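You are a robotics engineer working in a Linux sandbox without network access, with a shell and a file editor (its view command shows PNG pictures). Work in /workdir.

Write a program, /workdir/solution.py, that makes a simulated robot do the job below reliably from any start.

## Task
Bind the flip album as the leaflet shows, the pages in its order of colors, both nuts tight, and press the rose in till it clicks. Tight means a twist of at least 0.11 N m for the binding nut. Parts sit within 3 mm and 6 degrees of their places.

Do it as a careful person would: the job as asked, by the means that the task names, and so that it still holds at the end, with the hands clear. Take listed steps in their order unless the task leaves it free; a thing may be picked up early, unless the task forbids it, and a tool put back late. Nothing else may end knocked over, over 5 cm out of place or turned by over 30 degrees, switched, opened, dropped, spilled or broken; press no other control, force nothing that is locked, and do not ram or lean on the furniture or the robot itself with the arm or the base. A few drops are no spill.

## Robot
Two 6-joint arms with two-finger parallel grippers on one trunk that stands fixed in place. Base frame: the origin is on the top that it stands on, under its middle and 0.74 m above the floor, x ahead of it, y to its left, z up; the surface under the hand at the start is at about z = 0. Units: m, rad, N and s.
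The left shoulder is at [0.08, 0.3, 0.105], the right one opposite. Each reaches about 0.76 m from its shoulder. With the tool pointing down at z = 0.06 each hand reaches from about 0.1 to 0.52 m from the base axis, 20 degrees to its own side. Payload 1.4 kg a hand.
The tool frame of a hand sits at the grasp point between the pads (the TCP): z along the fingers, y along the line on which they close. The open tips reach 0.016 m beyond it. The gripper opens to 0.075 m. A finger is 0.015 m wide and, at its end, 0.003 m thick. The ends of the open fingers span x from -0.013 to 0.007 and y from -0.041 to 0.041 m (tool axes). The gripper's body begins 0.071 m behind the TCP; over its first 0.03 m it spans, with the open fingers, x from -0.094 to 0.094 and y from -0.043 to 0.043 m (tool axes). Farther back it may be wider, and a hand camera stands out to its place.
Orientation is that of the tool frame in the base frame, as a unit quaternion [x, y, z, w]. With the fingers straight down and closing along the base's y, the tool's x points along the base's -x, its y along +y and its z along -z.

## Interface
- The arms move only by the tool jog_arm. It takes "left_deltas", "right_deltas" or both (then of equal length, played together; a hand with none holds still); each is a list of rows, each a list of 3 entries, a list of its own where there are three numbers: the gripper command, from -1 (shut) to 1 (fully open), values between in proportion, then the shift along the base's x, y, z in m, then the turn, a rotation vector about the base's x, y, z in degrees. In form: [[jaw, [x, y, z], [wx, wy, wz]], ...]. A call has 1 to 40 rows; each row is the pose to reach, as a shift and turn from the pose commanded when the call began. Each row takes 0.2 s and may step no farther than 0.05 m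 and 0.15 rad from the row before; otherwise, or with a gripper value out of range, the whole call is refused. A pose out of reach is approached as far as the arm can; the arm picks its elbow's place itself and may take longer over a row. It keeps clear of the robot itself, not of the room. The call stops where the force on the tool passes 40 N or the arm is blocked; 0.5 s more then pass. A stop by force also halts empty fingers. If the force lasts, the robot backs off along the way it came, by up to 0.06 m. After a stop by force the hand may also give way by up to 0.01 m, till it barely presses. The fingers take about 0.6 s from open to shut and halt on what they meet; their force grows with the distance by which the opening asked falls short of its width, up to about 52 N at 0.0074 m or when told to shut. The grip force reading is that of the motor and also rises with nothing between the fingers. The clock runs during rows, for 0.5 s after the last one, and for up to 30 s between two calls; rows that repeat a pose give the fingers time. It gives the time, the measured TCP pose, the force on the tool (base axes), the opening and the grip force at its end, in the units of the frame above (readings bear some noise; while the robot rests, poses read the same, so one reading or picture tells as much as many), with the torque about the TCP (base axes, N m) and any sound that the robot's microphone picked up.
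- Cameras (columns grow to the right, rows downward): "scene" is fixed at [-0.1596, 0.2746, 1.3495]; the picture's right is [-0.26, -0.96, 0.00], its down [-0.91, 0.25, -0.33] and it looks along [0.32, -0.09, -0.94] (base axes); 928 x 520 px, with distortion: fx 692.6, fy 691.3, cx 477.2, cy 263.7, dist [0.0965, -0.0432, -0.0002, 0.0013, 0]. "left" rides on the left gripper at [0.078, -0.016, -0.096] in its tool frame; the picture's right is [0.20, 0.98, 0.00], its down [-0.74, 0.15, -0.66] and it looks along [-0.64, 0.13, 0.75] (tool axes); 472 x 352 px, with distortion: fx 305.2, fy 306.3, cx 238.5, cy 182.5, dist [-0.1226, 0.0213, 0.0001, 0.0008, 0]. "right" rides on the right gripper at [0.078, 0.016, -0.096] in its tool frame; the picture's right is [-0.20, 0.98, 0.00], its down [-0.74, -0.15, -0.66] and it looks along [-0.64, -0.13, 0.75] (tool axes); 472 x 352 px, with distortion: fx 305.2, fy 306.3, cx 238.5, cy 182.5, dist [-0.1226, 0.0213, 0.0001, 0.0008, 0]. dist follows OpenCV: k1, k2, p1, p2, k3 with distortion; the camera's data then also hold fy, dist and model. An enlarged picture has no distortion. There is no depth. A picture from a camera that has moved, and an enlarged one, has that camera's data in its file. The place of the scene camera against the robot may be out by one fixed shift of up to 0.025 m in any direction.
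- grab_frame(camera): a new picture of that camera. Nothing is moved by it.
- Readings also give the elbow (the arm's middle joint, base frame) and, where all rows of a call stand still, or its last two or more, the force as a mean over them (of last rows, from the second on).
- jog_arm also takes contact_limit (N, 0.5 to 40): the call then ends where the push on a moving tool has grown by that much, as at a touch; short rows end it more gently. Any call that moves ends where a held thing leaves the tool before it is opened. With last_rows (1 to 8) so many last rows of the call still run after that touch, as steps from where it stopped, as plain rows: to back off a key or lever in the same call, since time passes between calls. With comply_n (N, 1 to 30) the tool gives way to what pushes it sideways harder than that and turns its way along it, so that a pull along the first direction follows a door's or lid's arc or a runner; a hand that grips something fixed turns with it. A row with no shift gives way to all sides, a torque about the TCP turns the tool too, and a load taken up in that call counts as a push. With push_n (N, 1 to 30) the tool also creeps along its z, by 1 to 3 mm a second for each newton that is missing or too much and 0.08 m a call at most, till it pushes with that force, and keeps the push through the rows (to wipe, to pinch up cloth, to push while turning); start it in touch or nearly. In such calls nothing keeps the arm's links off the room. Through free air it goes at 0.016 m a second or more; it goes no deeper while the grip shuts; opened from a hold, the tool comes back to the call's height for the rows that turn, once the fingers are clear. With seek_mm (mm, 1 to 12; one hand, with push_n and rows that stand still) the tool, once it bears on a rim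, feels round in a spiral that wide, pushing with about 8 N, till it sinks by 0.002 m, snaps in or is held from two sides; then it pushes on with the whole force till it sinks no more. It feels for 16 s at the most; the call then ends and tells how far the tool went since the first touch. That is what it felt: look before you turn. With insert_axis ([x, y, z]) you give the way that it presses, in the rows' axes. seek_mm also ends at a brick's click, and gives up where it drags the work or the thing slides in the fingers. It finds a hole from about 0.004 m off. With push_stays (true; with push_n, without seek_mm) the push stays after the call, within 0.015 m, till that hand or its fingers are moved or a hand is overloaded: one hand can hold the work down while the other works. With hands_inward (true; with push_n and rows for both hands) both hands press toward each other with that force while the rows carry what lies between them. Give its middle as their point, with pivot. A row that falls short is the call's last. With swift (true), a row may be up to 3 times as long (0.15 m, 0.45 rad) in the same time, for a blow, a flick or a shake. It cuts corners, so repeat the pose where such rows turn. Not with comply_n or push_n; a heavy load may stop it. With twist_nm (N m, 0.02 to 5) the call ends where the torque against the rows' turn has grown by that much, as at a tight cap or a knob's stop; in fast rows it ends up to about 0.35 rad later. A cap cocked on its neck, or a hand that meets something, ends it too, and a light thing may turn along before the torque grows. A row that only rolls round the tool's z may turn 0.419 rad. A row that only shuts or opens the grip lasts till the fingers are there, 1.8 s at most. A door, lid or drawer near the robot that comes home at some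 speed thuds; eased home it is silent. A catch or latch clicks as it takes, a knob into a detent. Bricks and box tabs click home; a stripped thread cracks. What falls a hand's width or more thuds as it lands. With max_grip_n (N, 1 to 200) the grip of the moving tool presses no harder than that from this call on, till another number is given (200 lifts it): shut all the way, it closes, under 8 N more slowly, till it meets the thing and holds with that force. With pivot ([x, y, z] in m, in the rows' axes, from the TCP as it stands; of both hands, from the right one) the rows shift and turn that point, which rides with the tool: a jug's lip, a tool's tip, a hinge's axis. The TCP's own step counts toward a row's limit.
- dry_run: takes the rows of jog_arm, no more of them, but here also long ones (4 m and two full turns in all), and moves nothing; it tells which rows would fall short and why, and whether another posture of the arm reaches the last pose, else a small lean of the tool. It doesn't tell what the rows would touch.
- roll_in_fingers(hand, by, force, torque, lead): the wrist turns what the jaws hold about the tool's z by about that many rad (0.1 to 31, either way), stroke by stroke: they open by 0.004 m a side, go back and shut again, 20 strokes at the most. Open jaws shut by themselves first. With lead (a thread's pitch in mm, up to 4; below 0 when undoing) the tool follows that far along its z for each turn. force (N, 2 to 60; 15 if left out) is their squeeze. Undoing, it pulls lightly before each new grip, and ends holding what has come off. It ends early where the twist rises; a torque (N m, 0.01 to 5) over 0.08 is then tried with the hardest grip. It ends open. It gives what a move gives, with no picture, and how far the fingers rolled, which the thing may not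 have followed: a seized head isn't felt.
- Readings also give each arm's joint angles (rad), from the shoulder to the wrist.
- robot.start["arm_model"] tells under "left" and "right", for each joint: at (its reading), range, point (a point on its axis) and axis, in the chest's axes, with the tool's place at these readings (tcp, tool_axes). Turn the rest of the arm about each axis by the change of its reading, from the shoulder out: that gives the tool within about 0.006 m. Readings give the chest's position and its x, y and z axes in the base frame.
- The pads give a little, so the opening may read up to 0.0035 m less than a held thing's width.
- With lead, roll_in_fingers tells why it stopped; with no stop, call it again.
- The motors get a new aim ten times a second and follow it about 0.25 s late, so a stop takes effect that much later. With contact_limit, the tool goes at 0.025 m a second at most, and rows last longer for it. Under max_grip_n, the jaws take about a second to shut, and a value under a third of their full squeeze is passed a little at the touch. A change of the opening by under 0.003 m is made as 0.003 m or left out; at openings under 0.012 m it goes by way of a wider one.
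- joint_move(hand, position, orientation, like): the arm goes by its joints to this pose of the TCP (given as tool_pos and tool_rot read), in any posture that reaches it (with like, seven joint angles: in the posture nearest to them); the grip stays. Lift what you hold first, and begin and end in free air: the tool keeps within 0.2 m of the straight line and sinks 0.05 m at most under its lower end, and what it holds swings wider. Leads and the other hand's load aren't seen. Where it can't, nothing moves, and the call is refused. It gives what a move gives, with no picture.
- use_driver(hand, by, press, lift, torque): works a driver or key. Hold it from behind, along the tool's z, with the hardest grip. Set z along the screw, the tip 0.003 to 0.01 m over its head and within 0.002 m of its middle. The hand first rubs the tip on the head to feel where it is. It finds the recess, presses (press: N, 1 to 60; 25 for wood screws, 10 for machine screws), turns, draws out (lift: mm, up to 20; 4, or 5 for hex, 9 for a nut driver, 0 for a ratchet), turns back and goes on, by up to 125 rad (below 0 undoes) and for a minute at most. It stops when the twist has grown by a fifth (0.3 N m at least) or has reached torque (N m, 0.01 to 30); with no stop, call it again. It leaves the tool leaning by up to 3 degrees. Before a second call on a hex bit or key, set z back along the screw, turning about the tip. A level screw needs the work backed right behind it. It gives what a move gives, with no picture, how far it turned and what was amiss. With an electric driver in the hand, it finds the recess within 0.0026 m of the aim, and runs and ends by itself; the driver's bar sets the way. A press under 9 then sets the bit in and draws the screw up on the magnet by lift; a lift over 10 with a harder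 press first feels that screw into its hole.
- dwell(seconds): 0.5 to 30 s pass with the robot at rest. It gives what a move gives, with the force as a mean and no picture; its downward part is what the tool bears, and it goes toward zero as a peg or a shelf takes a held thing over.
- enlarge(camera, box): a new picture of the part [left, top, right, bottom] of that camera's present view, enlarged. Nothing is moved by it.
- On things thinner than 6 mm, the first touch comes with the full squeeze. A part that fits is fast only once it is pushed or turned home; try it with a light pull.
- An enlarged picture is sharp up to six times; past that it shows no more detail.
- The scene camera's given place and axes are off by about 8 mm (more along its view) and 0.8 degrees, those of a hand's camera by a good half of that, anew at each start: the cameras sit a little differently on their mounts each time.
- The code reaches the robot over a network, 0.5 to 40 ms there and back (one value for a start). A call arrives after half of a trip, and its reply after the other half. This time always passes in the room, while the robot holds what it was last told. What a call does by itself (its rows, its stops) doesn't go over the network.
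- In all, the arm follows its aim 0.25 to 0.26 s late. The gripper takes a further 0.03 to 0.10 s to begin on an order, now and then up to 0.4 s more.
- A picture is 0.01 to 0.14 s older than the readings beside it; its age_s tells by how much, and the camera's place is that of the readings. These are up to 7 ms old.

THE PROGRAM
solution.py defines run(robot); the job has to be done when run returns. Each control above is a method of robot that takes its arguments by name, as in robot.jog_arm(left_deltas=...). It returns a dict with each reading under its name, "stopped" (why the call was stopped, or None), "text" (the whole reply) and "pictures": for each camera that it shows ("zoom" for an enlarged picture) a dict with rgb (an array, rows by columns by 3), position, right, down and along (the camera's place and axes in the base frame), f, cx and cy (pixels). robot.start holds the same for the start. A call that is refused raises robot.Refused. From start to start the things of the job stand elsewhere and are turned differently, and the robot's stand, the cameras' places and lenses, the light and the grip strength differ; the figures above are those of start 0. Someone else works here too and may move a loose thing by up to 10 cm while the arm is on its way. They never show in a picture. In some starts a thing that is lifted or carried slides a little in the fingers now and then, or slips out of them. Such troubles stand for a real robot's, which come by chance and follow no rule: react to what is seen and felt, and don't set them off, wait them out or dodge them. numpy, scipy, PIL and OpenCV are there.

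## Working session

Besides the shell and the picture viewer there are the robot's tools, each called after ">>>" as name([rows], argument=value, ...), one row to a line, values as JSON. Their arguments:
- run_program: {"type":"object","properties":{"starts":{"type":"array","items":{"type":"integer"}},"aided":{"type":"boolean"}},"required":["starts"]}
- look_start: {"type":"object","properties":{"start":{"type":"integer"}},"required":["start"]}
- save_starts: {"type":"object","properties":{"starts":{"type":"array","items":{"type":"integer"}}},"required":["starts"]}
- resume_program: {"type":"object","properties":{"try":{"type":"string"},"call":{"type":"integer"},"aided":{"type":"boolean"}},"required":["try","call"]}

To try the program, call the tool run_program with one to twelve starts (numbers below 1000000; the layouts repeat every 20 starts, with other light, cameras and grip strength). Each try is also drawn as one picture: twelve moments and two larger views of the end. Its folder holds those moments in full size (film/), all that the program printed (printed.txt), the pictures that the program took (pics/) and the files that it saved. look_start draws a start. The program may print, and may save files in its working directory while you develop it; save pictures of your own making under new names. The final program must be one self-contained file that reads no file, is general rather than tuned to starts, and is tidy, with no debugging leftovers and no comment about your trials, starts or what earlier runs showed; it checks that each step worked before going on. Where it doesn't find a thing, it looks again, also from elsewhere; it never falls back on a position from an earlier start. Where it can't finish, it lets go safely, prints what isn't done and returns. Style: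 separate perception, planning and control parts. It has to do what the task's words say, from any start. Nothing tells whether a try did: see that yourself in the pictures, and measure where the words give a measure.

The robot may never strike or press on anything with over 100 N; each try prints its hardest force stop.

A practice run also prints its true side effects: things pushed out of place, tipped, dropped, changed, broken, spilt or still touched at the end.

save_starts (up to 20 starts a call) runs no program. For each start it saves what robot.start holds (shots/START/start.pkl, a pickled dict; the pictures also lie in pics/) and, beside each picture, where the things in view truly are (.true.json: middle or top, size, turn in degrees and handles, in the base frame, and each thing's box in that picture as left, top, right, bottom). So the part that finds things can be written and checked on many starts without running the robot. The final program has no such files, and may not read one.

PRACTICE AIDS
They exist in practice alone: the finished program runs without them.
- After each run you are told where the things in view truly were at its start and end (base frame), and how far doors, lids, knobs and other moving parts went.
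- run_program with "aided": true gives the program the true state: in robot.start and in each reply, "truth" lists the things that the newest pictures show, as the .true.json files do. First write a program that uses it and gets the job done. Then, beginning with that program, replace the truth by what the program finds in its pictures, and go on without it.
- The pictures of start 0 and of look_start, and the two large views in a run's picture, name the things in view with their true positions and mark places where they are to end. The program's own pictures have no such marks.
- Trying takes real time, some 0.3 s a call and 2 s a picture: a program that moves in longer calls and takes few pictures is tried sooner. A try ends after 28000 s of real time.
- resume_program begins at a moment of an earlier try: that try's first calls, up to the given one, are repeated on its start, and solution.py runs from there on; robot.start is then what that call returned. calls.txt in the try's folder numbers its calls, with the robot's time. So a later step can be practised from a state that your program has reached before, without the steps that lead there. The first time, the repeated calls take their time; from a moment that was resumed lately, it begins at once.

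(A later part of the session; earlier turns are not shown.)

```bash
cd /workdir; cat src/a_geometry.py src/b_parts.py src/b_robot.py
```

```text
"""Binds the flip album: stacks spacers, pages and cover on the posts, tightens both nuts, presses the rose in.

Parts of this file: geometry, part models, perception, calibration, planning, control, the job.
Poses are 4 x 4 matrices in metres. The world frame has the table top at z = 0.
"""
import copy
import functools
import itertools
import weakref

import cv2
import numpy as np
from scipy.spatial.transform import Rotation

# ---------------------------------------------------------------------------------------------- geometry

MM = 1e-3
DEG = np.pi / 180
EX, EY, EZ = np.eye(3)


def turn(vector):
    return cv2.Rodrigues(np.asarray(vector, float))[0]


def turn_vector(rotation):
    axis = np.array([rotation[2, 1] - rotation[1, 2], rotation[0, 2] - rotation[2, 0], rotation[1, 0] - rotation[0, 1]])
    cosine, sine = (np.trace(rotation) - 1) / 2, np.sqrt(axis @ axis) / 2
    if cosine < -0.99:
        return Rotation.from_matrix(rotation).as_rotvec()
    return axis / 2 * (np.arctan2(sine, cosine) / sine if sine > 1e-9 else 1.0)


def pose(rotation=None, position=(0, 0, 0)):
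    result = np.eye(4)
    if rotation is not None:
        result[:3, :3] = rotation
    result[:3, 3] = position
    return result


def flat_pose(x, y, z, yaw):
    return pose(turn(EZ * yaw), (x, y, z))


def inverse(p):
    return pose(p[:3, :3].T, -p[:3, :3].T @ p[:3, 3])


def apply(p, points):
    return np.asarray(points, float) @ p[:3, :3].T + p[:3, 3]


def lowest(p, points):
    return float(apply(p, points)[:, 2].min())


def shifted(p, offset):
    return pose(p[:3, :3], p[:3, 3] + offset)


def raised(p, height):
    return shifted(p, EZ * height)


def pose_from(vector):
    return pose(turn(vector[3:]), vector[:3])


def pose_vector(p):
    return np.r_[p[:3, 3], turn_vector(p[:3, :3])]


def between(a, b, part):
    rotation = turn(turn_vector(b[:3, :3] @ a[:3, :3].T) * part) @ a[:3, :3]
    return pose(rotation, a[:3, 3] + (b[:3, 3] - a[:3, 3]) * part)


def gap_between(a, b, lever=0.04):
    gap = pose_vector(inverse(a) @ b)
    return length(np.r_[gap[:3], gap[3:] * lever])


def nearest_rotation(matrix):
    u, _, vt = np.linalg.svd(matrix)
    return u @ vt


def yaw_of(p):
    return np.arctan2(p[1, 0], p[0, 0])


def tilt_of(p):
    return np.arccos(np.clip(p[2, 2], -1, 1))


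def levelled(p, z=None):
    return flat_pose(p[0, 3], p[1, 3], p[2, 3] if z is None else z, yaw_of(p))


def wrap(angle):
    return (angle + np.pi) % (2 * np.pi) - np.pi


def unit(vector):
    return vector / (np.linalg.norm(vector, axis=-1, keepdims=True) + 1e-12)


def length(vector):
    return float(np.linalg.norm(vector))


def skew(v):
    return np.array([[0, -v[2], v[1]], [v[2], 0, -v[0]], [-v[1], v[0], 0]])


def adjoint(p):
    """Carries a small motion (shift, turn) from the frame p to the frame that p is given in."""
    result = np.zeros((6, 6))
    result[:3, :3] = result[3:, 3:] = p[:3, :3]
    result[:3, 3:] = skew(p[:3, 3]) @ p[:3, :3]
    return result


def pose_information(*spreads):
    return np.diag(1 / np.square(spreads))


# ------------------------------------------------------------------------------------------- part models
# A board's frame lies in the middle of its underside: x along it, y toward its spine, z up.

MAT_TOP = 6 * MM
REST_TOP = 15 * MM
HALF_LENGTH = 65 * MM
HOLE_X = 45 * MM
HOLE_Y = 20 * MM
POST_TOP = 53 * MM
ROSE_HOLE = np.array([40, -10, 0]) * MM
PAGE_ORDER = ("pink", "yellow", "green", "blue", "purple")
LAYERS = [name for page in PAGE_ORDER for name in ("spacer", page)] + ["front"]
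TAB_Y = {"pink": 16, "yellow": 7.25, "green": -1.5, "blue": -10.25, "purple": -19}


class Edges:
    """Groups of points on the edges of a board, each with the direction in which the board's own colour lies."""

    def __init__(self, groups):
        rows = np.vstack(groups)
        self.points = rows[:, :3] * MM
        self.inward = np.c_[rows[:, 3:5], np.zeros(len(rows))]
        self.wall = rows[:, 5] * MM
        self.on_print = rows[:, 6] > 0
        self.group = np.concatenate([np.full(len(group), index) for index, group in enumerate(groups)])
        self.weight = np.sqrt(15 / np.bincount(self.group))[self.group] * np.where(self.on_print, 0.6, 1.0)

    @staticmethod
    def line(a, b, z, inward, wall=0.0, on_print=False):
        a, b = np.array(a, float), np.array(b, float)
        count = max(6, int(length(b - a) / 2.5))
        along = (np.arange(count)[:, None] + 0.5) / count
        return np.c_[a + (b - a) * along, np.tile([z, *inward, wall, on_print], (count, 1))]

    @staticmethod
    def box(x0, x1, y0, y1, z, corner, colour_inside=True, **more):
        s = 1 if colour_inside else -1
        return [Edges.line((x0 + corner, y0), (x1 - corner, y0), z, (0, s), **more),
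                Edges.line((x0 + corner, y1), (x1 - corner, y1), z, (0, -s), **more),
                Edges.line((x0, y0 + corner), (x0, y1 - corner), z, (s, 0), **more),
                Edges.line((x1, y0 + corner), (x1, y1 - corner), z, (-s, 0), **more)]

    @staticmethod
    def hole(x, y, radius, z):
        angle = np.arange(14) * 2 * np.pi / 14
        out = np.c_[np.cos(angle), np.sin(angle)]
        return [np.c_[out * radius + (x, y), np.full(14, z), out, np.zeros((14, 2))]]


def patch(xs, ys, z):
    return np.array([(x, y, z) for x in xs for y in ys], float).reshape(-1, 3) * MM


class Board:
    """A flat part: cover, page or spacer. Sizes are given in mm.

    Besides its edges it has points that show its colour and, on a cover, points that lie on light paper.
    """

    def __init__(self, name, colour, half_width, thickness, panel=0.0):
        self.name, self.colour, self.lined = name, colour, name == "back"
        self.half_width, self.thickness, self.height = half_width * MM, thickness * MM, (thickness + panel) * MM
        self.width = 2 * self.half_width
        self.hole_y = 0.0 if name == "spacer" else HOLE_Y
        top = thickness + panel + 0.5
        groups = Edges.box(-65, 65, -half_width, half_width, thickness, 1.5 if name == "spacer" else 5, wall=thickness)
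        self.coloured, self.light = patch(range(-30, 31, 10), [self.hole_y / MM], thickness), patch([], [], 0)
        if name != "back":
            groups += Edges.hole(-45, self.hole_y / MM, 2.9, thickness) + Edges.hole(45, self.hole_y / MM, 2.9, thickness)
        if name in TAB_Y:
            groups[3] = groups[3][np.abs(groups[3][:, 1] - TAB_Y[name]) > 7.5]
            groups += Edges.box(-54.3, 54.3, -21.95, 6.3, top, 2, on_print=True)
            groups += Edges.box(-56, 56, -23.8, 8.05, top, 2, False, wall=panel, on_print=True)
            self.coloured = np.vstack([self.coloured, patch((-20, -17, 17, 20), (-17, -14, -2, 1), top)])
        elif name == "back":
            groups += Edges.box(-56, 56, -23.8, 8.05, top, 2, False, wall=panel, on_print=True)
            self.light = patch((-52, -20, -17, 17, 20, 52), (-18, 2), top)
        elif name == "front":
            groups += Edges.hole(40, -10, 3.2, thickness)
            groups += Edges.box(-57.1, 19.1, -20.05, 2.15, top, 3, False, on_print=True)
            self.coloured = np.vstack([self.coloured, patch((25, 57), (-18, -8, 2), thickness)])
            self.light = patch(range(-50, 15, 9), (-18, 0), top)
        self.edges = Edges(groups)
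        self.bounds = np.array([(-65, -half_width, 0), (73 if name in TAB_Y else 65, half_width, thickness + panel)]) * MM
        low, high = self.bounds
        self.points = np.array([(x, y, z) for x in np.linspace(low[0], high[0], 7) for y in (low[1], 0, high[1]) for z in (0, high[2])])

    def corners(self, margin=0.0):
        x, y = HALF_LENGTH + margin, self.half_width + margin
        return np.array([(sx * x, sy * y, z) for z in (0, self.thickness) for sx in (-1, 1) for sy in (-1, 1)])

    def obscured(self, sights):
        """Which edge points border on a strip of the board that its raised panel hides along their lines of sight."""
        points, panel = self.edges.points[:, :2], self.height - self.thickness
        slant = sights[:, :2] / np.maximum(sights[:, 2:], 1e-6) * (panel + 0.5 * MM)
        behind_panel = (np.abs(points + slant + (0, 7.9 * MM)) < (57.5 * MM, 17.4 * MM)).all(1)
        beyond_board = (np.abs(points - slant) + 1.5 * MM > (HALF_LENGTH, self.half_width)).any(1)
        return (panel > 0) & (self.edges.wall > 0) & np.where(self.edges.on_print, beyond_board, behind_panel)

    def holes(self):
        return np.array([(x, self.hole_y, 0) for x in (-HOLE_X, HOLE_X)])


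BOARDS = {board.name: board for board in (
    Board("back", "red", 28, 4, 4), Board("front", "red", 28, 4), Board("spacer", "wood", 8, 4),
    Board("purple", "purple", 28, 3), Board("pink", "red", 28, 3, 4),
    *(Board(name, name, 28, 3, 4) for name in ("yellow", "green", "blue")))}


class Piece:
    """A convex turned solid: its profile as (radius, z) from below, its colour and how true its outline is."""

    def __init__(self, profile, colour, roughness=0.0):
        self.profile, self.colour, self.roughness = np.array(profile, float) * MM, colour, roughness * MM


class Turned:
    """A round part. Its frame lies on its axis at its waist; the finger tips reach a depth beyond that."""

    def __init__(self, name, pieces, width, depth, tilts, main_colours):
        self.name, self.pieces, self.main_colours = name, pieces, main_colours
        self.width, self.depth = width * MM, depth * MM
        self.tilts = np.array(tilts) * DEG
        self.points = np.vstack([turned_points(piece.profile) for piece in pieces])
        self.bounds = np.array([self.points.min(0), self.points.max(0)])
        self.foot, self.top = self.bounds[:, 2]
        self.attitudes = [turn(EZ * heading * DEG) @ turn(EY * tilt * DEG)
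                          for tilt in tilts for heading in (range(0, 360, 30) if tilt % 180 else [0])]

    def standing(self, rotation, floor):
        """The height of its frame when it rests on a floor."""
        return floor - (self.points @ rotation[2]).min()

    def unrest(self, place):
        """The angle between a pose and the nearest one in which it rests on a level floor."""
        return float(np.abs(self.tilts - tilt_of(place)).min())


def ring(count):
    angle = np.arange(count) * 2 * np.pi / count
    return np.c_[np.cos(angle), np.sin(angle)]


def turned_points(profile, count=16):
    return np.array([(*(radius * out), z) for radius, z in profile for out in (ring(count) if radius else [np.zeros(2)])])


POST_THREAD = Piece([(2.5, 43.5), (2.5, 51.5), (1.35, 53), (0, 53)], "brass")
NUT = Turned("nut", [Piece([(0, -13.1), (3.25, -13.05), (0, -13)], "hole"),
                     Piece([(0, -13), (8, -13), (8, -7), (0, -7)], "brass"),
                     Piece([(0, -7), (8, -7), (11.2, -3.9), (11.2, 3.6), (10.1, 5), (0, 5)], "brass", 0.3),
                     Piece([(0, 5), (3.25, 5.05), (0, 5.1)], "hole")],
             22, 6.5, (0, 70, 90, 180), {"brass": 1, "hole": 2})
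ROSE = Turned("rose", [Piece([(0, -11), (2.2, -11), (3, -10.2), (3, -7), (0, -7)], "wood"),
                       Piece([(0, -7), (8.7, -7), (10.25, -5.6), (10.25, -5.3), (0, -5.3)], "leaf"),
                       Piece([(0, -5.3), (9, -5.3), (11.4, 4.1), (6, 8), (0, 8)], "paper", 0.9)],
              22, 3.0, (0, 27, 67, 90, 180), {"leaf": 3, "paper": 1})


# ------------------------------------------------------------------------------------------- robot model

FULL_OPENING = 75 * MM
TIP = 16 * MM
TIP_HALF_WIDTH = 6.5 * MM
POINTING_DOWN = np.diag([-1.0, 1, -1])
# The outline of the finger on the +y side in the tool's frame, with y counted from its pad.
FINGER_OUTLINE = np.array([(8, 22.1, -50), (7.6, 6.8, -12.1), (6.7, 2.5, 16), (6.7, 0, 16), (-6.4, -0.3, 16),
                           (-53.9, 2.2, -38)]) * MM
# Cross sections of a finger: z, x from, x to, y from, y to.
FINGER_SECTIONS = np.array([(16, -6.5, 6.7, 0, 2.6), (-12, -31, 7.6, 0, 7), (-53, -60, 8, 2, 25),
                            (-72, -60, 8, 2, 25)]) * MM
PALM = np.array([(x, y, z) for x in (-60, 8) for y in (-75, 75) for z in (-80, -67)]) * MM


def on_finger(points, side, opening):
    return (points + EY * opening / 2) * (1, side, 1)


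def section_corners(sections):
    return np.array([(x, y, z) for z, x0, x1, y0, y1 in sections for x in (x0, x1) for y in (y0, y1)])


@functools.lru_cache(maxsize=64)
def hand_points(opening):
    """Points on the fingers, the gripper's body and the camera, in the tool's frame."""
    heights = np.array([16, 12, 7, 0, -8, -18, -30, -42, -56]) * MM
    sections = np.stack([np.interp(-heights, -FINGER_SECTIONS[:, 0], column) for column in FINGER_SECTIONS.T], 1)
    finger = np.array([(x, y, z) for z, x0, x1, y0, y1 in sections
                       for x in np.linspace(x0, x1, 2 + int((x1 - x0) / 0.012)) for y in (y0, y1)])
    body = np.array([(x, y, z) for x in (-85, -55, -25, 10) for y in (-50, 0, 50) for z in (-71, -130)]) * MM
    camera = np.array([(x, y, z) for x in (55, 100) for y in (-38, 0, 38) for z in (-80, -125)]) * MM
    return np.vstack([on_finger(finger, -1, opening), on_finger(finger, 1, opening), body, camera])


def hand_rotation(heading, tilt=0.0):
    """Fingers down, camera looking toward the heading; with a tilt the fingers point that way, too."""
    return turn(EZ * heading) @ turn(-EY * tilt) @ POINTING_DOWN


class Chain:
    """An arm's kinematics as its readings have it."""

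    USED = [0, 1, 3, 4, 5, 6]
    SAG_RESERVE = np.array([0, 0, 0, 0.045, 0, 0])
    LINK_MASSES = np.array([1.4, 1.0, 0.4, 0.4, 0.7])

    def __init__(self, start, side):
        model, chest = start["arm_model"][side], np.array(start["chest position"])
        self.rest = np.array(model["at"])[self.USED]
        self.low, self.high = np.array(model["range"])[self.USED].T
        self.high = self.high - self.SAG_RESERVE
        self.points = np.array(model["point"])[self.USED] + chest
        self.axes = unit(np.array(model["axis"])[self.USED])
        self.tool = pose(nearest_rotation(np.array(model["tool_axes"]).T), np.array(model["tcp"]) + chest)
        self.screws = np.zeros((6, 4, 4))
        for screw, axis, point in zip(self.screws, self.axes, self.points):
            screw[:3, :3], screw[:3, 3] = skew(axis), np.cross(point, axis)

    def frames(self, joints):
        """The tool's pose, and a point on each joint's axis with its direction."""
        angles = (joints - self.rest)[:, None, None]
        links = np.eye(4) + np.sin(angles) * self.screws + (1 - np.cos(angles)) * (self.screws @ self.screws)
        for index in range(1, 6):
            links[index] = links[index - 1] @ links[index]
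        points = np.einsum("jab,jb->ja", links[:, :3, :3], self.points) + links[:, :3, 3]
        return links[5] @ self.tool, points, np.einsum("jab,jb->ja", links[:, :3, :3], self.axes)

    def hand(self, joints):
        return self.frames(joints)[0]

    def weight_torques(self, joints):
        tool, p, axes = self.frames(joints)
        centres = np.array([(p[1] + p[2]) / 2, (p[2] + p[3]) / 2, p[3], p[4], (p[5] + tool[:3, 3]) / 2])
        carried = (np.arange(5) >= np.arange(6)[:, None] - 1) * self.LINK_MASSES
        levers = carried @ centres - carried.sum(1)[:, None] * p
        return 9.8 * (levers[:, 0] * axes[:, 1] - levers[:, 1] * axes[:, 0])

    def elbow_room(self, joints):
        """How far the elbow stays within the robot's own width on the right, where a wall may be."""
        return self.frames(joints)[1][2, 1] + 0.365

    def margin(self, joints):
        return float(np.minimum(joints - self.low, self.high - joints).min())

    def nearest(self, goal, joints, lever=0.1, spare=0.03):
        """The joint angles that bring the hand nearest to a goal, and by how much it misses.

        The lever turns errors of rotation into lengths; a short one lets the hand lean to get there.
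        """
        weights, low, high = np.repeat([1.0, lever], 3), self.low + spare, self.high - spare
        joints = np.clip(joints, low, high)
        for _ in range(40):
            hand, points, axes = self.frames(joints)
            error = weights * np.r_[goal[:3, 3] - hand[:3, 3], turn_vector(goal[:3, :3] @ hand[:3, :3].T)]
            slopes = np.c_[np.cross(axes, hand[:3, 3] - points), axes].T * weights[:, None]
            damping = np.eye(6) * (1e-9 + 0.002 * length(error) * lever)
            step = np.linalg.solve(slopes.T @ slopes + damping, slopes.T @ error)
            slopes[:, ((joints <= low) & (step < 0)) | ((joints >= high) & (step > 0))] = 0
            step = np.linalg.solve(slopes.T @ slopes + damping, slopes.T @ error)
            if np.abs(step).max() < 2e-5:
                break
            joints = np.clip(joints + step * min(1.0, 0.4 / np.abs(step).max()), low, high)
        return joints, length(error)

    def seed(self, goal):
        """Joint angles in the usual posture, turned toward a goal."""
        joints = np.array([self.bearing(goal[:3, 3]) * self.axes[0, 2], 0.2, 1.8, 1.0, np.pi / 2, 0.0])
        joints[5] = wrap(yaw_of(goal) - yaw_of(self.hand(joints))) * self.axes[5, 2]
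        return joints

    def solve(self, goal, spare=0.03):
        """The joint angles for a pose of the hand, or None."""
        joints, miss = self.nearest(goal, self.seed(goal), spare=spare)
        return joints if miss < 0.3 * MM and self.elbow_room(joints) > 15 * MM else None

    def bearing(self, point):
        return np.arctan2(point[1] - self.points[0, 1], point[0] - self.points[0, 0])

    def radius(self, point):
        return length(point[:2] - self.points[0, :2])

    def around(self, radius, bearing, z=0.0):
        return np.array([*(self.points[0, :2] + radius * np.array([np.cos(bearing), np.sin(bearing)])), z])


class CalibratedChain(Chain):
    """The arm as it truly stands: base, joint zeros, sag under its own weight and hand are all a little off."""

    USUAL = np.r_[np.zeros(12), np.repeat([0.04, 1.15], 3) * DEG, 0, 0, 1.5 * MM, np.zeros(3)]
    SPREAD = np.r_[np.repeat([5 * MM, 0.7 * DEG], 3), np.repeat([1.2, 2.5], 3) * DEG,
                   np.repeat([0.03, 0.3], 3) * DEG, np.repeat([1.2 * MM, 0.4 * DEG], 3)]

    def __init__(self, start, side):
        super().__init__(start, side)
        self.plain = Chain(start, side)
        self.adopt(self.USUAL)

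    def adopt(self, errors):
        self.errors = errors
        self.base, self.flange = pose_from(errors[:6]), pose_from(errors[18:])

    def frames(self, joints):
        sag = self.errors[12:18] * self.plain.weight_torques(joints)
        tool, points, axes = self.plain.frames(joints + self.errors[6:12] + sag)
        return self.base @ tool @ self.flange, apply(self.base, points), axes @ self.base[:3, :3].T

    def sensitivity(self, joints):
        """The hand's pose, and its small motion in the world for a change of each of the errors."""
        hand, points, axes = self.frames(joints)
        screws = np.c_[np.cross(points, axes), axes].T
        return hand, np.hstack([np.eye(6), screws, screws * self.plain.weight_torques(joints), adjoint(hand)])
```

```bash
cd /workdir; cat src/c_view.py src/d_boards.py
```

```text
# -------------------------------------------------------------------------------------------- perception

# Hue with its spread in degrees, least and greatest saturation, least chroma.
COLOURS = {"red": (350, 24, 0.22, 2, 0.07), "yellow": (49, 11, 0.40, 2, 0.16), "green": (110, 38, 0.20, 2, 0.08),
           "blue": (213, 16, 0.29, 2, 0.13), "purple": (275, 26, 0.22, 2, 0.08), "wood": (32, 11, 0.32, 2, 0.11),
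           "brass": (46, 19, 0.34, 2, 0.08), "leaf": (100, 42, 0.20, 2, 0.02), "paper": (34, 22, 0.12, 0.52, 0.012)}
FINGER_TINT = np.array([1.076, 1.0, 0.931])


def hue_saturation_value(colours):
    hsv = cv2.cvtColor(np.asarray(colours, np.float32).reshape(1, -1, 3) / 255, cv2.COLOR_RGB2HSV)
    return np.moveaxis(hsv.reshape(np.shape(colours)), -1, 0)


def ramp(values, middle, width):
    return np.clip((values - middle) / width + 0.5, 0, 1)


def colour_score(colours, name):
    h, s, v = hue_saturation_value(colours)
    if name == "hole":
        return ramp(-v, -0.68 * np.median(v[colour_score(colours, "brass") >= min(0.5, colour_score(colours, "brass").max())]), 0.1)
    hue, spread, least, greatest, chroma = COLOURS[name]
    off, shade = np.abs((h - hue + 180) % 360 - 180), np.maximum(1 - v / 0.4, 0)
    return (ramp(-off, -spread, 0.6 * spread) * ramp(s, least, 0.1) * ramp(-s, -greatest - 0.25 * shade, 0.1)
            * ramp(s * v, chroma, 0.6 * chroma))


class View:
    """One picture with its lens, the camera's pose in the world and a mask of what the hand hides."""

    def __init__(self, picture, camera=None):
        self.rgb = np.ascontiguousarray(picture["rgb"])
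        self.image = self.rgb.astype(np.float32)
        self.height, self.width = self.rgb.shape[:2]
        self.focal = np.array([picture["f"], picture.get("fy", picture["f"])], float)
        self.centre = np.array([picture["cx"], picture["cy"]], float)
        self.dist = np.array(picture.get("dist", np.zeros(5)), float)
        axes = nearest_rotation(np.array([picture["right"], picture["down"], picture["along"]], float).T)
        self.reported = pose(axes, picture["position"])
        self.camera = self.reported if camera is None else camera
        self.hidden = np.zeros((self.height, self.width), np.uint8)
        self.joints, self.opening = None, FULL_OPENING

    def pixels(self, points):
        """Projects points given in the camera's frame."""
        depth = np.maximum(points[..., 2], 1e-3)
        x, y = points[..., 0] / depth, points[..., 1] / depth
        k1, k2, p1, p2, k3 = self.dist
        r2 = np.minimum(x * x + y * y, 1.6)
        gain = 1 + r2 * (k1 + r2 * (k2 + r2 * k3))
        bent = np.stack([x * gain + 2 * p1 * x * y + p2 * (r2 + 2 * x * x),
                         y * gain + p1 * (r2 + 2 * y * y) + 2 * p2 * x * y], -1)
        return bent * self.focal + self.centre

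    def project(self, points):
        return self.pixels(apply(inverse(self.camera), points))

    def rays(self, pixels):
        """Unit rays in the camera's frame."""
        lens = np.array([[self.focal[0], 0, self.centre[0]], [0, self.focal[1], self.centre[1]], [0, 0, 1]])
        flat = cv2.undistortPoints(np.asarray(pixels, float).reshape(-1, 1, 2), lens, self.dist)[:, 0]
        return unit(np.c_[flat, np.ones(len(flat))])

    def on_plane(self, pixels, z):
        rays = self.rays(pixels) @ self.camera[:3, :3].T
        return self.camera[:3, 3] + rays * ((z - self.camera[2, 3]) / np.minimum(rays[:, 2], -1e-3))[:, None]

    def sample(self, pixels, image=None):
        image = self.image if image is None else image
        grid = pixels.reshape(len(pixels), -1, 2).astype(np.float32)
        values = cv2.remap(image, grid[..., 0], grid[..., 1], cv2.INTER_LINEAR, borderMode=cv2.BORDER_REPLICATE)
        return values.reshape(pixels.shape[:-1] + image.shape[2:])

    def shows(self, pixels, border=4, hidden=None):
        hidden = self.hidden if hidden is None else hidden
        u, v = pixels[..., 0], pixels[..., 1]
        inside = (u > border) & (u < self.width - 1 - border) & (v > border) & (v < self.height - 1 - border)
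        return inside & (hidden[np.clip(v, 0, self.height - 1).astype(int), np.clip(u, 0, self.width - 1).astype(int)] == 0)

    def hide(self, points, margin=3, mask=None):
        """Masks the convex hull of points given in the camera's frame."""
        mask = self.hidden if mask is None else mask
        hull = cv2.convexHull(np.clip(self.pixels(points), -4000, 4000).round().astype(np.int32))
        cv2.fillConvexPoly(mask, hull, 1)
        cv2.polylines(mask, [hull], True, 1, 2 * margin + 1)

    def covers(self, body, points):
        """Which of the points lie in the picture within the outline of a body, given by points of its own."""
        hull = cv2.convexHull(self.project(body).astype(np.float32))
        return np.array([cv2.pointPolygonTest(hull, tuple(pixel), True) > -2 for pixel in self.project(points)])

    def clutter(self, points):
        """For each point: 0 where the picture shows bare table or mat behind it, 1 where it shows something coloured."""
        pixels = self.project(points)
        _, saturation, value = hue_saturation_value(self.sample(pixels[:, None])[:, 0])
        return np.where(self.shows(pixels), ramp(saturation, 0.38, 0.1) * ramp(saturation * value, 0.07, 0.04), 0.4)

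    def is_bare(self, points):
        """Whether the picture shows one plain surface at all these points."""
        pixels = self.project(points)
        brightness = self.sample(pixels[:, None])[:, 0].mean(1)
        return self.shows(pixels).all() and self.clutter(points).max() < 0.5 and brightness.max() < 1.7 * brightness.min()

    def hide_fingers(self, mount):
        self.hidden[:] = 0
        pieces = [on_finger(section_corners(FINGER_SECTIONS[index:index + 2]), side, self.opening)
                  for index in range(len(FINGER_SECTIONS) - 1) for side in (-1, 1)]
        for piece in pieces + [PALM]:
            self.hide(apply(inverse(mount), piece))


def edge_profiles(view, pixels, normals, reach):
    """Colours across edges in steps of half a pixel, from 3 pixels before the reach to 3 beyond it."""
    steps = np.arange(-reach - 3, reach + 3.01, 0.5)
    along = np.c_[-normals[:, 1], normals[:, 0]]
    grid = (pixels[:, None, None] + steps[None, :, None, None] * normals[:, None, None]
            + np.array([-1, 0, 1])[None, None, :, None] * along[:, None, None])
    return view.sample(grid).mean(2)


def strongest_edges(profiles, likeness, reach):
    """Offset and strength of the clearest step in each profile that has the wanted colour just before it."""
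    slope = np.linalg.norm(profiles[:, 2:] - profiles[:, :-2], axis=2)
    offsets = np.arange(-reach, reach + 0.01, 0.5)
    step = slope[:, 5:-5]
    score = (np.minimum(step, 30) + 0.02 * step) * likeness[:, 3:-9] * np.exp(-0.5 * (offsets / reach) ** 2)
    rows, best = np.arange(len(score))[:, None], score.argmax(1) + 5
    for _ in range(2):
        best = np.clip(best + slope[rows, best[:, None] + [-1, 0, 1]].argmax(1) - 1, 3, slope.shape[1] - 4)
    peak = slope[rows, best[:, None] + np.arange(-3, 4)]
    peak = np.maximum(peak - 0.5 * peak[:, 3:4], 0)
    return (best - 5) * 0.5 - reach + peak @ (np.arange(-3, 4) * 0.5) / (peak.sum(1) + 1e-6), score.max(1)


def colour_likeness(colours, wanted):
    """Near 1 for the wanted colour, also in shade."""
    ratio = np.log(colours + 12) - np.log(wanted + 12)
    shade = ratio.mean(-1)
    return np.exp(-((ratio - shade[..., None]) ** 2).sum(-1) / 0.22 ** 2 - (shade / 0.7) ** 2)


class Matches:
    """Model points with the picture edges found for them. Points of one edge form a group."""

    GROUP_STEP = 20

    def __init__(self, points, targets, normals, weights, expected, groups=None):
        self.points, self.targets, self.normals = points, targets, normals
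        self.weights, self.expected = weights, expected
        self.groups = np.zeros(len(points), int) if groups is None else groups

    @staticmethod
    def joined(many, group_step=GROUP_STEP):
        fields = [np.concatenate([getattr(part, field) for part in many])
                  for field in ("points", "targets", "normals", "weights", "expected")]
        return Matches(*fields, np.concatenate([part.groups + group_step * index for index, part in enumerate(many)]))

    def errors(self, view, seen):
        return ((self.targets - view.pixels(apply(seen, self.points))) * self.normals).sum(1)

    def slopes(self, view, seen):
        """How each error falls with a small shift and turn of the model in its own frame."""
        moved = view.pixels(apply(seen, self.points + np.vstack([np.zeros(3), np.eye(3) * 1e-5])[:, None]))
        shift = ((moved[1:] - moved[0]) * self.normals).sum(2).T / 1e-5
        return np.c_[shift, np.cross(self.points, shift)]


def match_board(view, board, seen, reach, place=None, hidden=None):
    """Looks for the edges of a board that lies at place within a model which the camera sees at seen."""
    place = np.eye(4) if place is None else place
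    edges, where = board.edges, seen @ place
    toward = inverse(where)[:3, 3] - edges.points
    pixels, ahead, inside, foot = view.pixels(apply(where, edges.points + np.stack(
        [0 * edges.inward, np.cross(EZ, edges.inward) * 1e-4, edges.inward * 1e-4, -np.outer(edges.wall, EZ)])))
    normals = unit(ahead - pixels)[:, ::-1] * (-1, 1)
    normals *= -np.sign(((inside - pixels) * normals).sum(1))[:, None]
    wall_width = ((foot - pixels) * normals).sum(1) * np.where(edges.on_print, -1, 1)
    expected = (view.shows(pixels, hidden=hidden) & (toward[:, 2] > 0.15 * np.linalg.norm(toward, axis=1))
                & ~(edges.on_print & (wall_width > 0.5)) & ~board.obscured(toward))
    colours = view.sample((pixels - normals * (reach / 2 + 2.5))[:, None])[:, 0]
    plain = expected & ~edges.on_print & (colour_score(colours, board.colour) > 0.3)
    weights, offsets = np.zeros((2, len(pixels)))
    if plain.sum() >= 6:
        profiles = edge_profiles(view, pixels, normals, reach)
        offsets, strength = strongest_edges(profiles, colour_likeness(profiles, np.median(colours[plain], 0)), reach)
        weights = edges.weight * np.where(wall_width > 0.5, 0.3, 1.0) * (expected & (strength > 2.5))
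    return Matches(apply(place, edges.points), pixels + normals * offsets[:, None], normals, weights, expected, edges.group)


class Fit:
    """A model's pose in the camera's frame, with how well the picture bears it out."""

    def __init__(self, view, seen, matches, model):
        self.view, self.seen, self.matches, self.model = view, seen, matches, model
        self.errors = matches.errors(view, seen)
        self.good = (matches.weights > 0) & (np.abs(self.errors) < 0.9)
        self.count = int(self.good.sum())
        self.extent = self.count / len(self.good)
        shown = np.bincount(matches.groups, matches.expected)
        found = np.bincount(matches.groups, self.good)
        self.share = float((found / np.maximum(shown, 8)).sum() / max(np.minimum(shown / 8, 1).sum(), 1))
        slopes = matches.slopes(view, seen)
        self.information = slopes.T @ (slopes * (matches.weights * self.good)[:, None]) / EDGE_NOISE ** 2
        flat = np.ix_([0, 1, 5], [0, 1, 5])
        self.spread = float(np.sqrt(np.linalg.inv((self.information + LOOSE_PRIOR)[flat]).diagonal() @ [1, 1, 0.05 ** 2]))

    @property
    def world(self):
        return self.view.camera @ self.seen


EDGE_NOISE = 0.7
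LOOSE_PRIOR = pose_information(0.03, 0.03, 0.03, 0.15, 0.15, 0.3)


def fit_edges(view, match, seen, reaches, prior=None, information=LOOSE_PRIOR, model=None):
    """Moves a model till its edges lie on those in the picture. match(seen, reach) finds the edges."""
    prior = seen if prior is None else prior
    for reach in reaches:
        matches = match(seen, reach)
        if not matches.weights.any():
            break
        for scale in (reach, 0.6 * reach, 0.4 * reach):
            errors, slopes = matches.errors(view, seen), matches.slopes(view, seen)
            weights = matches.weights / (1 + (errors / scale) ** 2) ** 2 / EDGE_NOISE ** 2
            pull = slopes.T @ (weights * errors) + information @ pose_vector(inverse(seen) @ prior)
            seen = seen @ pose_from(np.linalg.solve(slopes.T @ (slopes * weights[:, None]) + information, pull))
    return Fit(view, seen, matches, model)


def fit_board(view, board, seen, reaches=(8, 5, 3, 2), **prior):
    return fit_edges(view, lambda at, reach: match_board(view, board, at, reach), seen, reaches, model=board, **prior)


def finger_edges(view, seen, opening):
    """Points on the outline of both fingers, with their pixels and outward normals."""
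    spans = ((0.1, 0.9, 14), (0.1, 0.88, 9), (0.45, 0.55, 2), (0.25, 0.8, 4), (0.1, 0.75, 16))
    segment = np.concatenate([np.full(span[2], index) for index, span in enumerate(spans)])
    along = np.concatenate([np.linspace(*span) for span in spans])[:, None]
    steps = np.diff(FINGER_OUTLINE, axis=0)[segment]
    points, ahead = (np.vstack([on_finger(FINGER_OUTLINE[segment] + steps * (along + extra), side, opening)
                                for side in (-1, 1)]) for extra in (0, 0.01))
    pixels = view.pixels(apply(seen, points))
    tangents = unit(view.pixels(apply(seen, ahead)) - pixels)
    return points, pixels, np.c_[tangents[:, 1], -tangents[:, 0]] * np.repeat([1, -1], len(segment))[:, None]


def white_balance(views):
    """Gains that take a camera's colour cast out, by the grey of the fingers."""
    fingers = cv2.erode(views[0].hidden, np.ones((21, 21), np.uint8)) > 0
    fingers[int(0.85 * len(fingers)):] = False
    gains = FINGER_TINT / np.mean([view.rgb[fingers].mean(0) for view in views], 0)
    return (gains / gains.mean()).astype(np.float32)


def locate_mount(views, given):
    """The camera's true pose on the hand, from the dark fingers before the blend of many backgrounds."""
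    blend = copy.copy(views[0])
    blend.image = np.mean([view.image for view in views], 0)
    blend.hidden = np.zeros_like(blend.hidden)
    grey = np.log(blend.image.mean(2) + 10)
    points, pixels, normals = finger_edges(blend, inverse(given), blend.opening)
    shifts = np.mgrid[-14:14.1, -14:14.1, -14:14.1:2].reshape(3, -1).T * MM
    moved = blend.pixels(apply(inverse(given), points + shifts[:, None]))
    contrast = blend.sample(moved + 2 * normals, grey) - blend.sample(moved - 2 * normals, grey)

    def match(seen, reach):
        points, pixels, normals = finger_edges(blend, seen, blend.opening)
        profiles = edge_profiles(blend, pixels, normals, reach)
        darkness = profiles.mean(2).min(1, keepdims=True) + 10
        offsets, strength = strongest_edges(profiles, (darkness / (profiles.mean(2) + 10)) ** 2, reach)
        shown = blend.shows(pixels) & (pixels[:, 1] < 0.8 * blend.height)
        return Matches(points, pixels + normals * offsets[:, None], normals, 1.0 * (shown & (strength > 2.5)), shown)

    seen = inverse(given) @ pose(None, shifts[np.minimum(contrast, 0.5).sum(1).argmax()])
    return fit_edges(blend, match, seen, (4, 3, 2), information=pose_information(*np.repeat([0.01, 0.4 * DEG], 3)))


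class Plan:
    """A picture laid flat on a level plane."""

    STEP = 2 * MM
    RANGE = 0.42

    def __init__(self, view, z):
        self.view, self.z = view, z
        cells = np.arange(-self.RANGE, self.RANGE, 5 * self.STEP)
        points = self.points(view.camera[0, 3] + cells, view.camera[1, 3] + cells)
        shown = points[self.shown(points)]
        low, high = (shown.min(0) - 0.04, shown.max(0) + 0.04) if len(shown) else (np.zeros(3), np.full(3, 0.1))
        self.grid = self.points(np.arange(low[0], high[0], self.STEP), np.arange(low[1], high[1], self.STEP))
        self.known = self.shown(self.grid)
        self.colours = view.sample(view.project(self.grid))

    def points(self, xs, ys):
        x, y = np.meshgrid(xs, ys)
        return np.stack([x, y, np.full_like(x, self.z)], -1)

    def shown(self, points):
        local = apply(inverse(self.view.camera), points)
        distance = np.linalg.norm(local, axis=-1)
        return (local[..., 2] > 0.62 * distance) & (distance < self.RANGE) & self.view.shows(self.view.pixels(local))


@functools.lru_cache(maxsize=None)
def board_stencil(half_width, degrees, lined):
    """Weights on a plan's cells: positive on a board's rim, less so within, negative around it and on a light lining."""
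    x, y = np.meshgrid(*[np.arange(-39, 40) * Plan.STEP] * 2)
    cosine, sine = np.cos(degrees * DEG), np.sin(degrees * DEG)
    along, across = x * cosine + y * sine, y * cosine - x * sine
    inside = np.minimum(HALF_LENGTH - np.abs(along), half_width - np.abs(across))
    weights = np.clip(inside / (2 * MM), -1, 1) * (inside > -7 * MM)
    if lined:
        on_lining = np.minimum(56 * MM - np.abs(along), 16 * MM - np.abs(across + 8 * MM))
        weights = np.where(on_lining > -1 * MM, -0.3 * (on_lining > 3 * MM), weights)
    else:
        weights[inside > 9 * MM] = 0.15
    return (weights / np.abs(weights).sum()).astype(np.float32)


def board_guesses(plan, board, count):
    """Likely poses of a board by its colour and outline."""
    score = ((2 * colour_score(plan.colours, board.colour) - 1) * plan.known).astype(np.float32)
    if (score > 0).sum() < 80:
        return []
    angles = range(0, 360 if board.lined else 180, 5)
    fits = np.array([cv2.filter2D(score, -1, board_stencil(board.half_width, angle, board.lined), borderType=cv2.BORDER_CONSTANT)
                     for angle in angles])
    best, guesses = fits.max(0), []
    while len(guesses) < count and best.max() > 0.33:
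        cell = np.unravel_index(best.argmax(), best.shape)
        guess = flat_pose(*plan.grid[cell][:2], plan.z - board.thickness, angles[fits[(slice(None), *cell)].argmax()] * DEG)
        local = np.abs(apply(inverse(guess), plan.grid))
        best[(local[..., 0] < HALF_LENGTH) & (local[..., 1] < 2 * board.half_width + 6 * MM)] = 0
        guesses.append(guess)
    return guesses


def looks_right(view, board, seen):
    """Whether the colours within the outline are those of the board."""
    for points, wanted in ((board.coloured, True), (board.light, False)):
        pixels = view.pixels(apply(seen, points))
        pixels = pixels[view.shows(pixels)]
        if len(pixels) > 2 and np.mean((colour_score(view.sample(pixels[:, None]), board.colour) > 0.2) == wanted) < 0.65:
            return False
    return True


def lying_prior(slack):
    """How far a board on the table is taken to be from a guess; slack is for an arm not yet calibrated."""
    return pose_information(0.02, 0.02, 8 * MM * slack, 2.5 * DEG * slack, 2.5 * DEG * slack, 0.3)


def find_boards(view, names, slack=1.0, height=0.012, share=0.84):
    """Fits of those of the named boards that a picture shows clearly."""
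    plan, guesses, found = Plan(view, height + 3 * MM), {}, []
    for board in (BOARDS[name] for name in names):
        kind = board.colour, board.lined
        if kind not in guesses:
            guesses[kind] = board_guesses(plan, board, 6 if board.name == "spacer" else 3)
        for guess in guesses[kind]:
            for yaw in (0,) if board.name == "spacer" else (0, np.pi):
                seen = inverse(view.camera) @ guess @ flat_pose(0, 0, 0, yaw)
                fit = fit_board(view, board, seen, (9, 6, 4, 2.5, 2), information=lying_prior(slack))
                if (fit.share > share and fit.extent > 0.4 and fit.spread < 1.0 * MM
                        and looks_right(view, board, fit.seen) and abs(fit.world[2, 3] - height) < 0.02 * slack):
                    found.append(fit)
    kept = []
    for fit in sorted(found, key=lambda fit: -fit.share):
        if all(length(fit.world[:3, 3] - other.world[:3, 3]) > 15 * MM for other in kept):
            kept.append(fit)
    return kept
```

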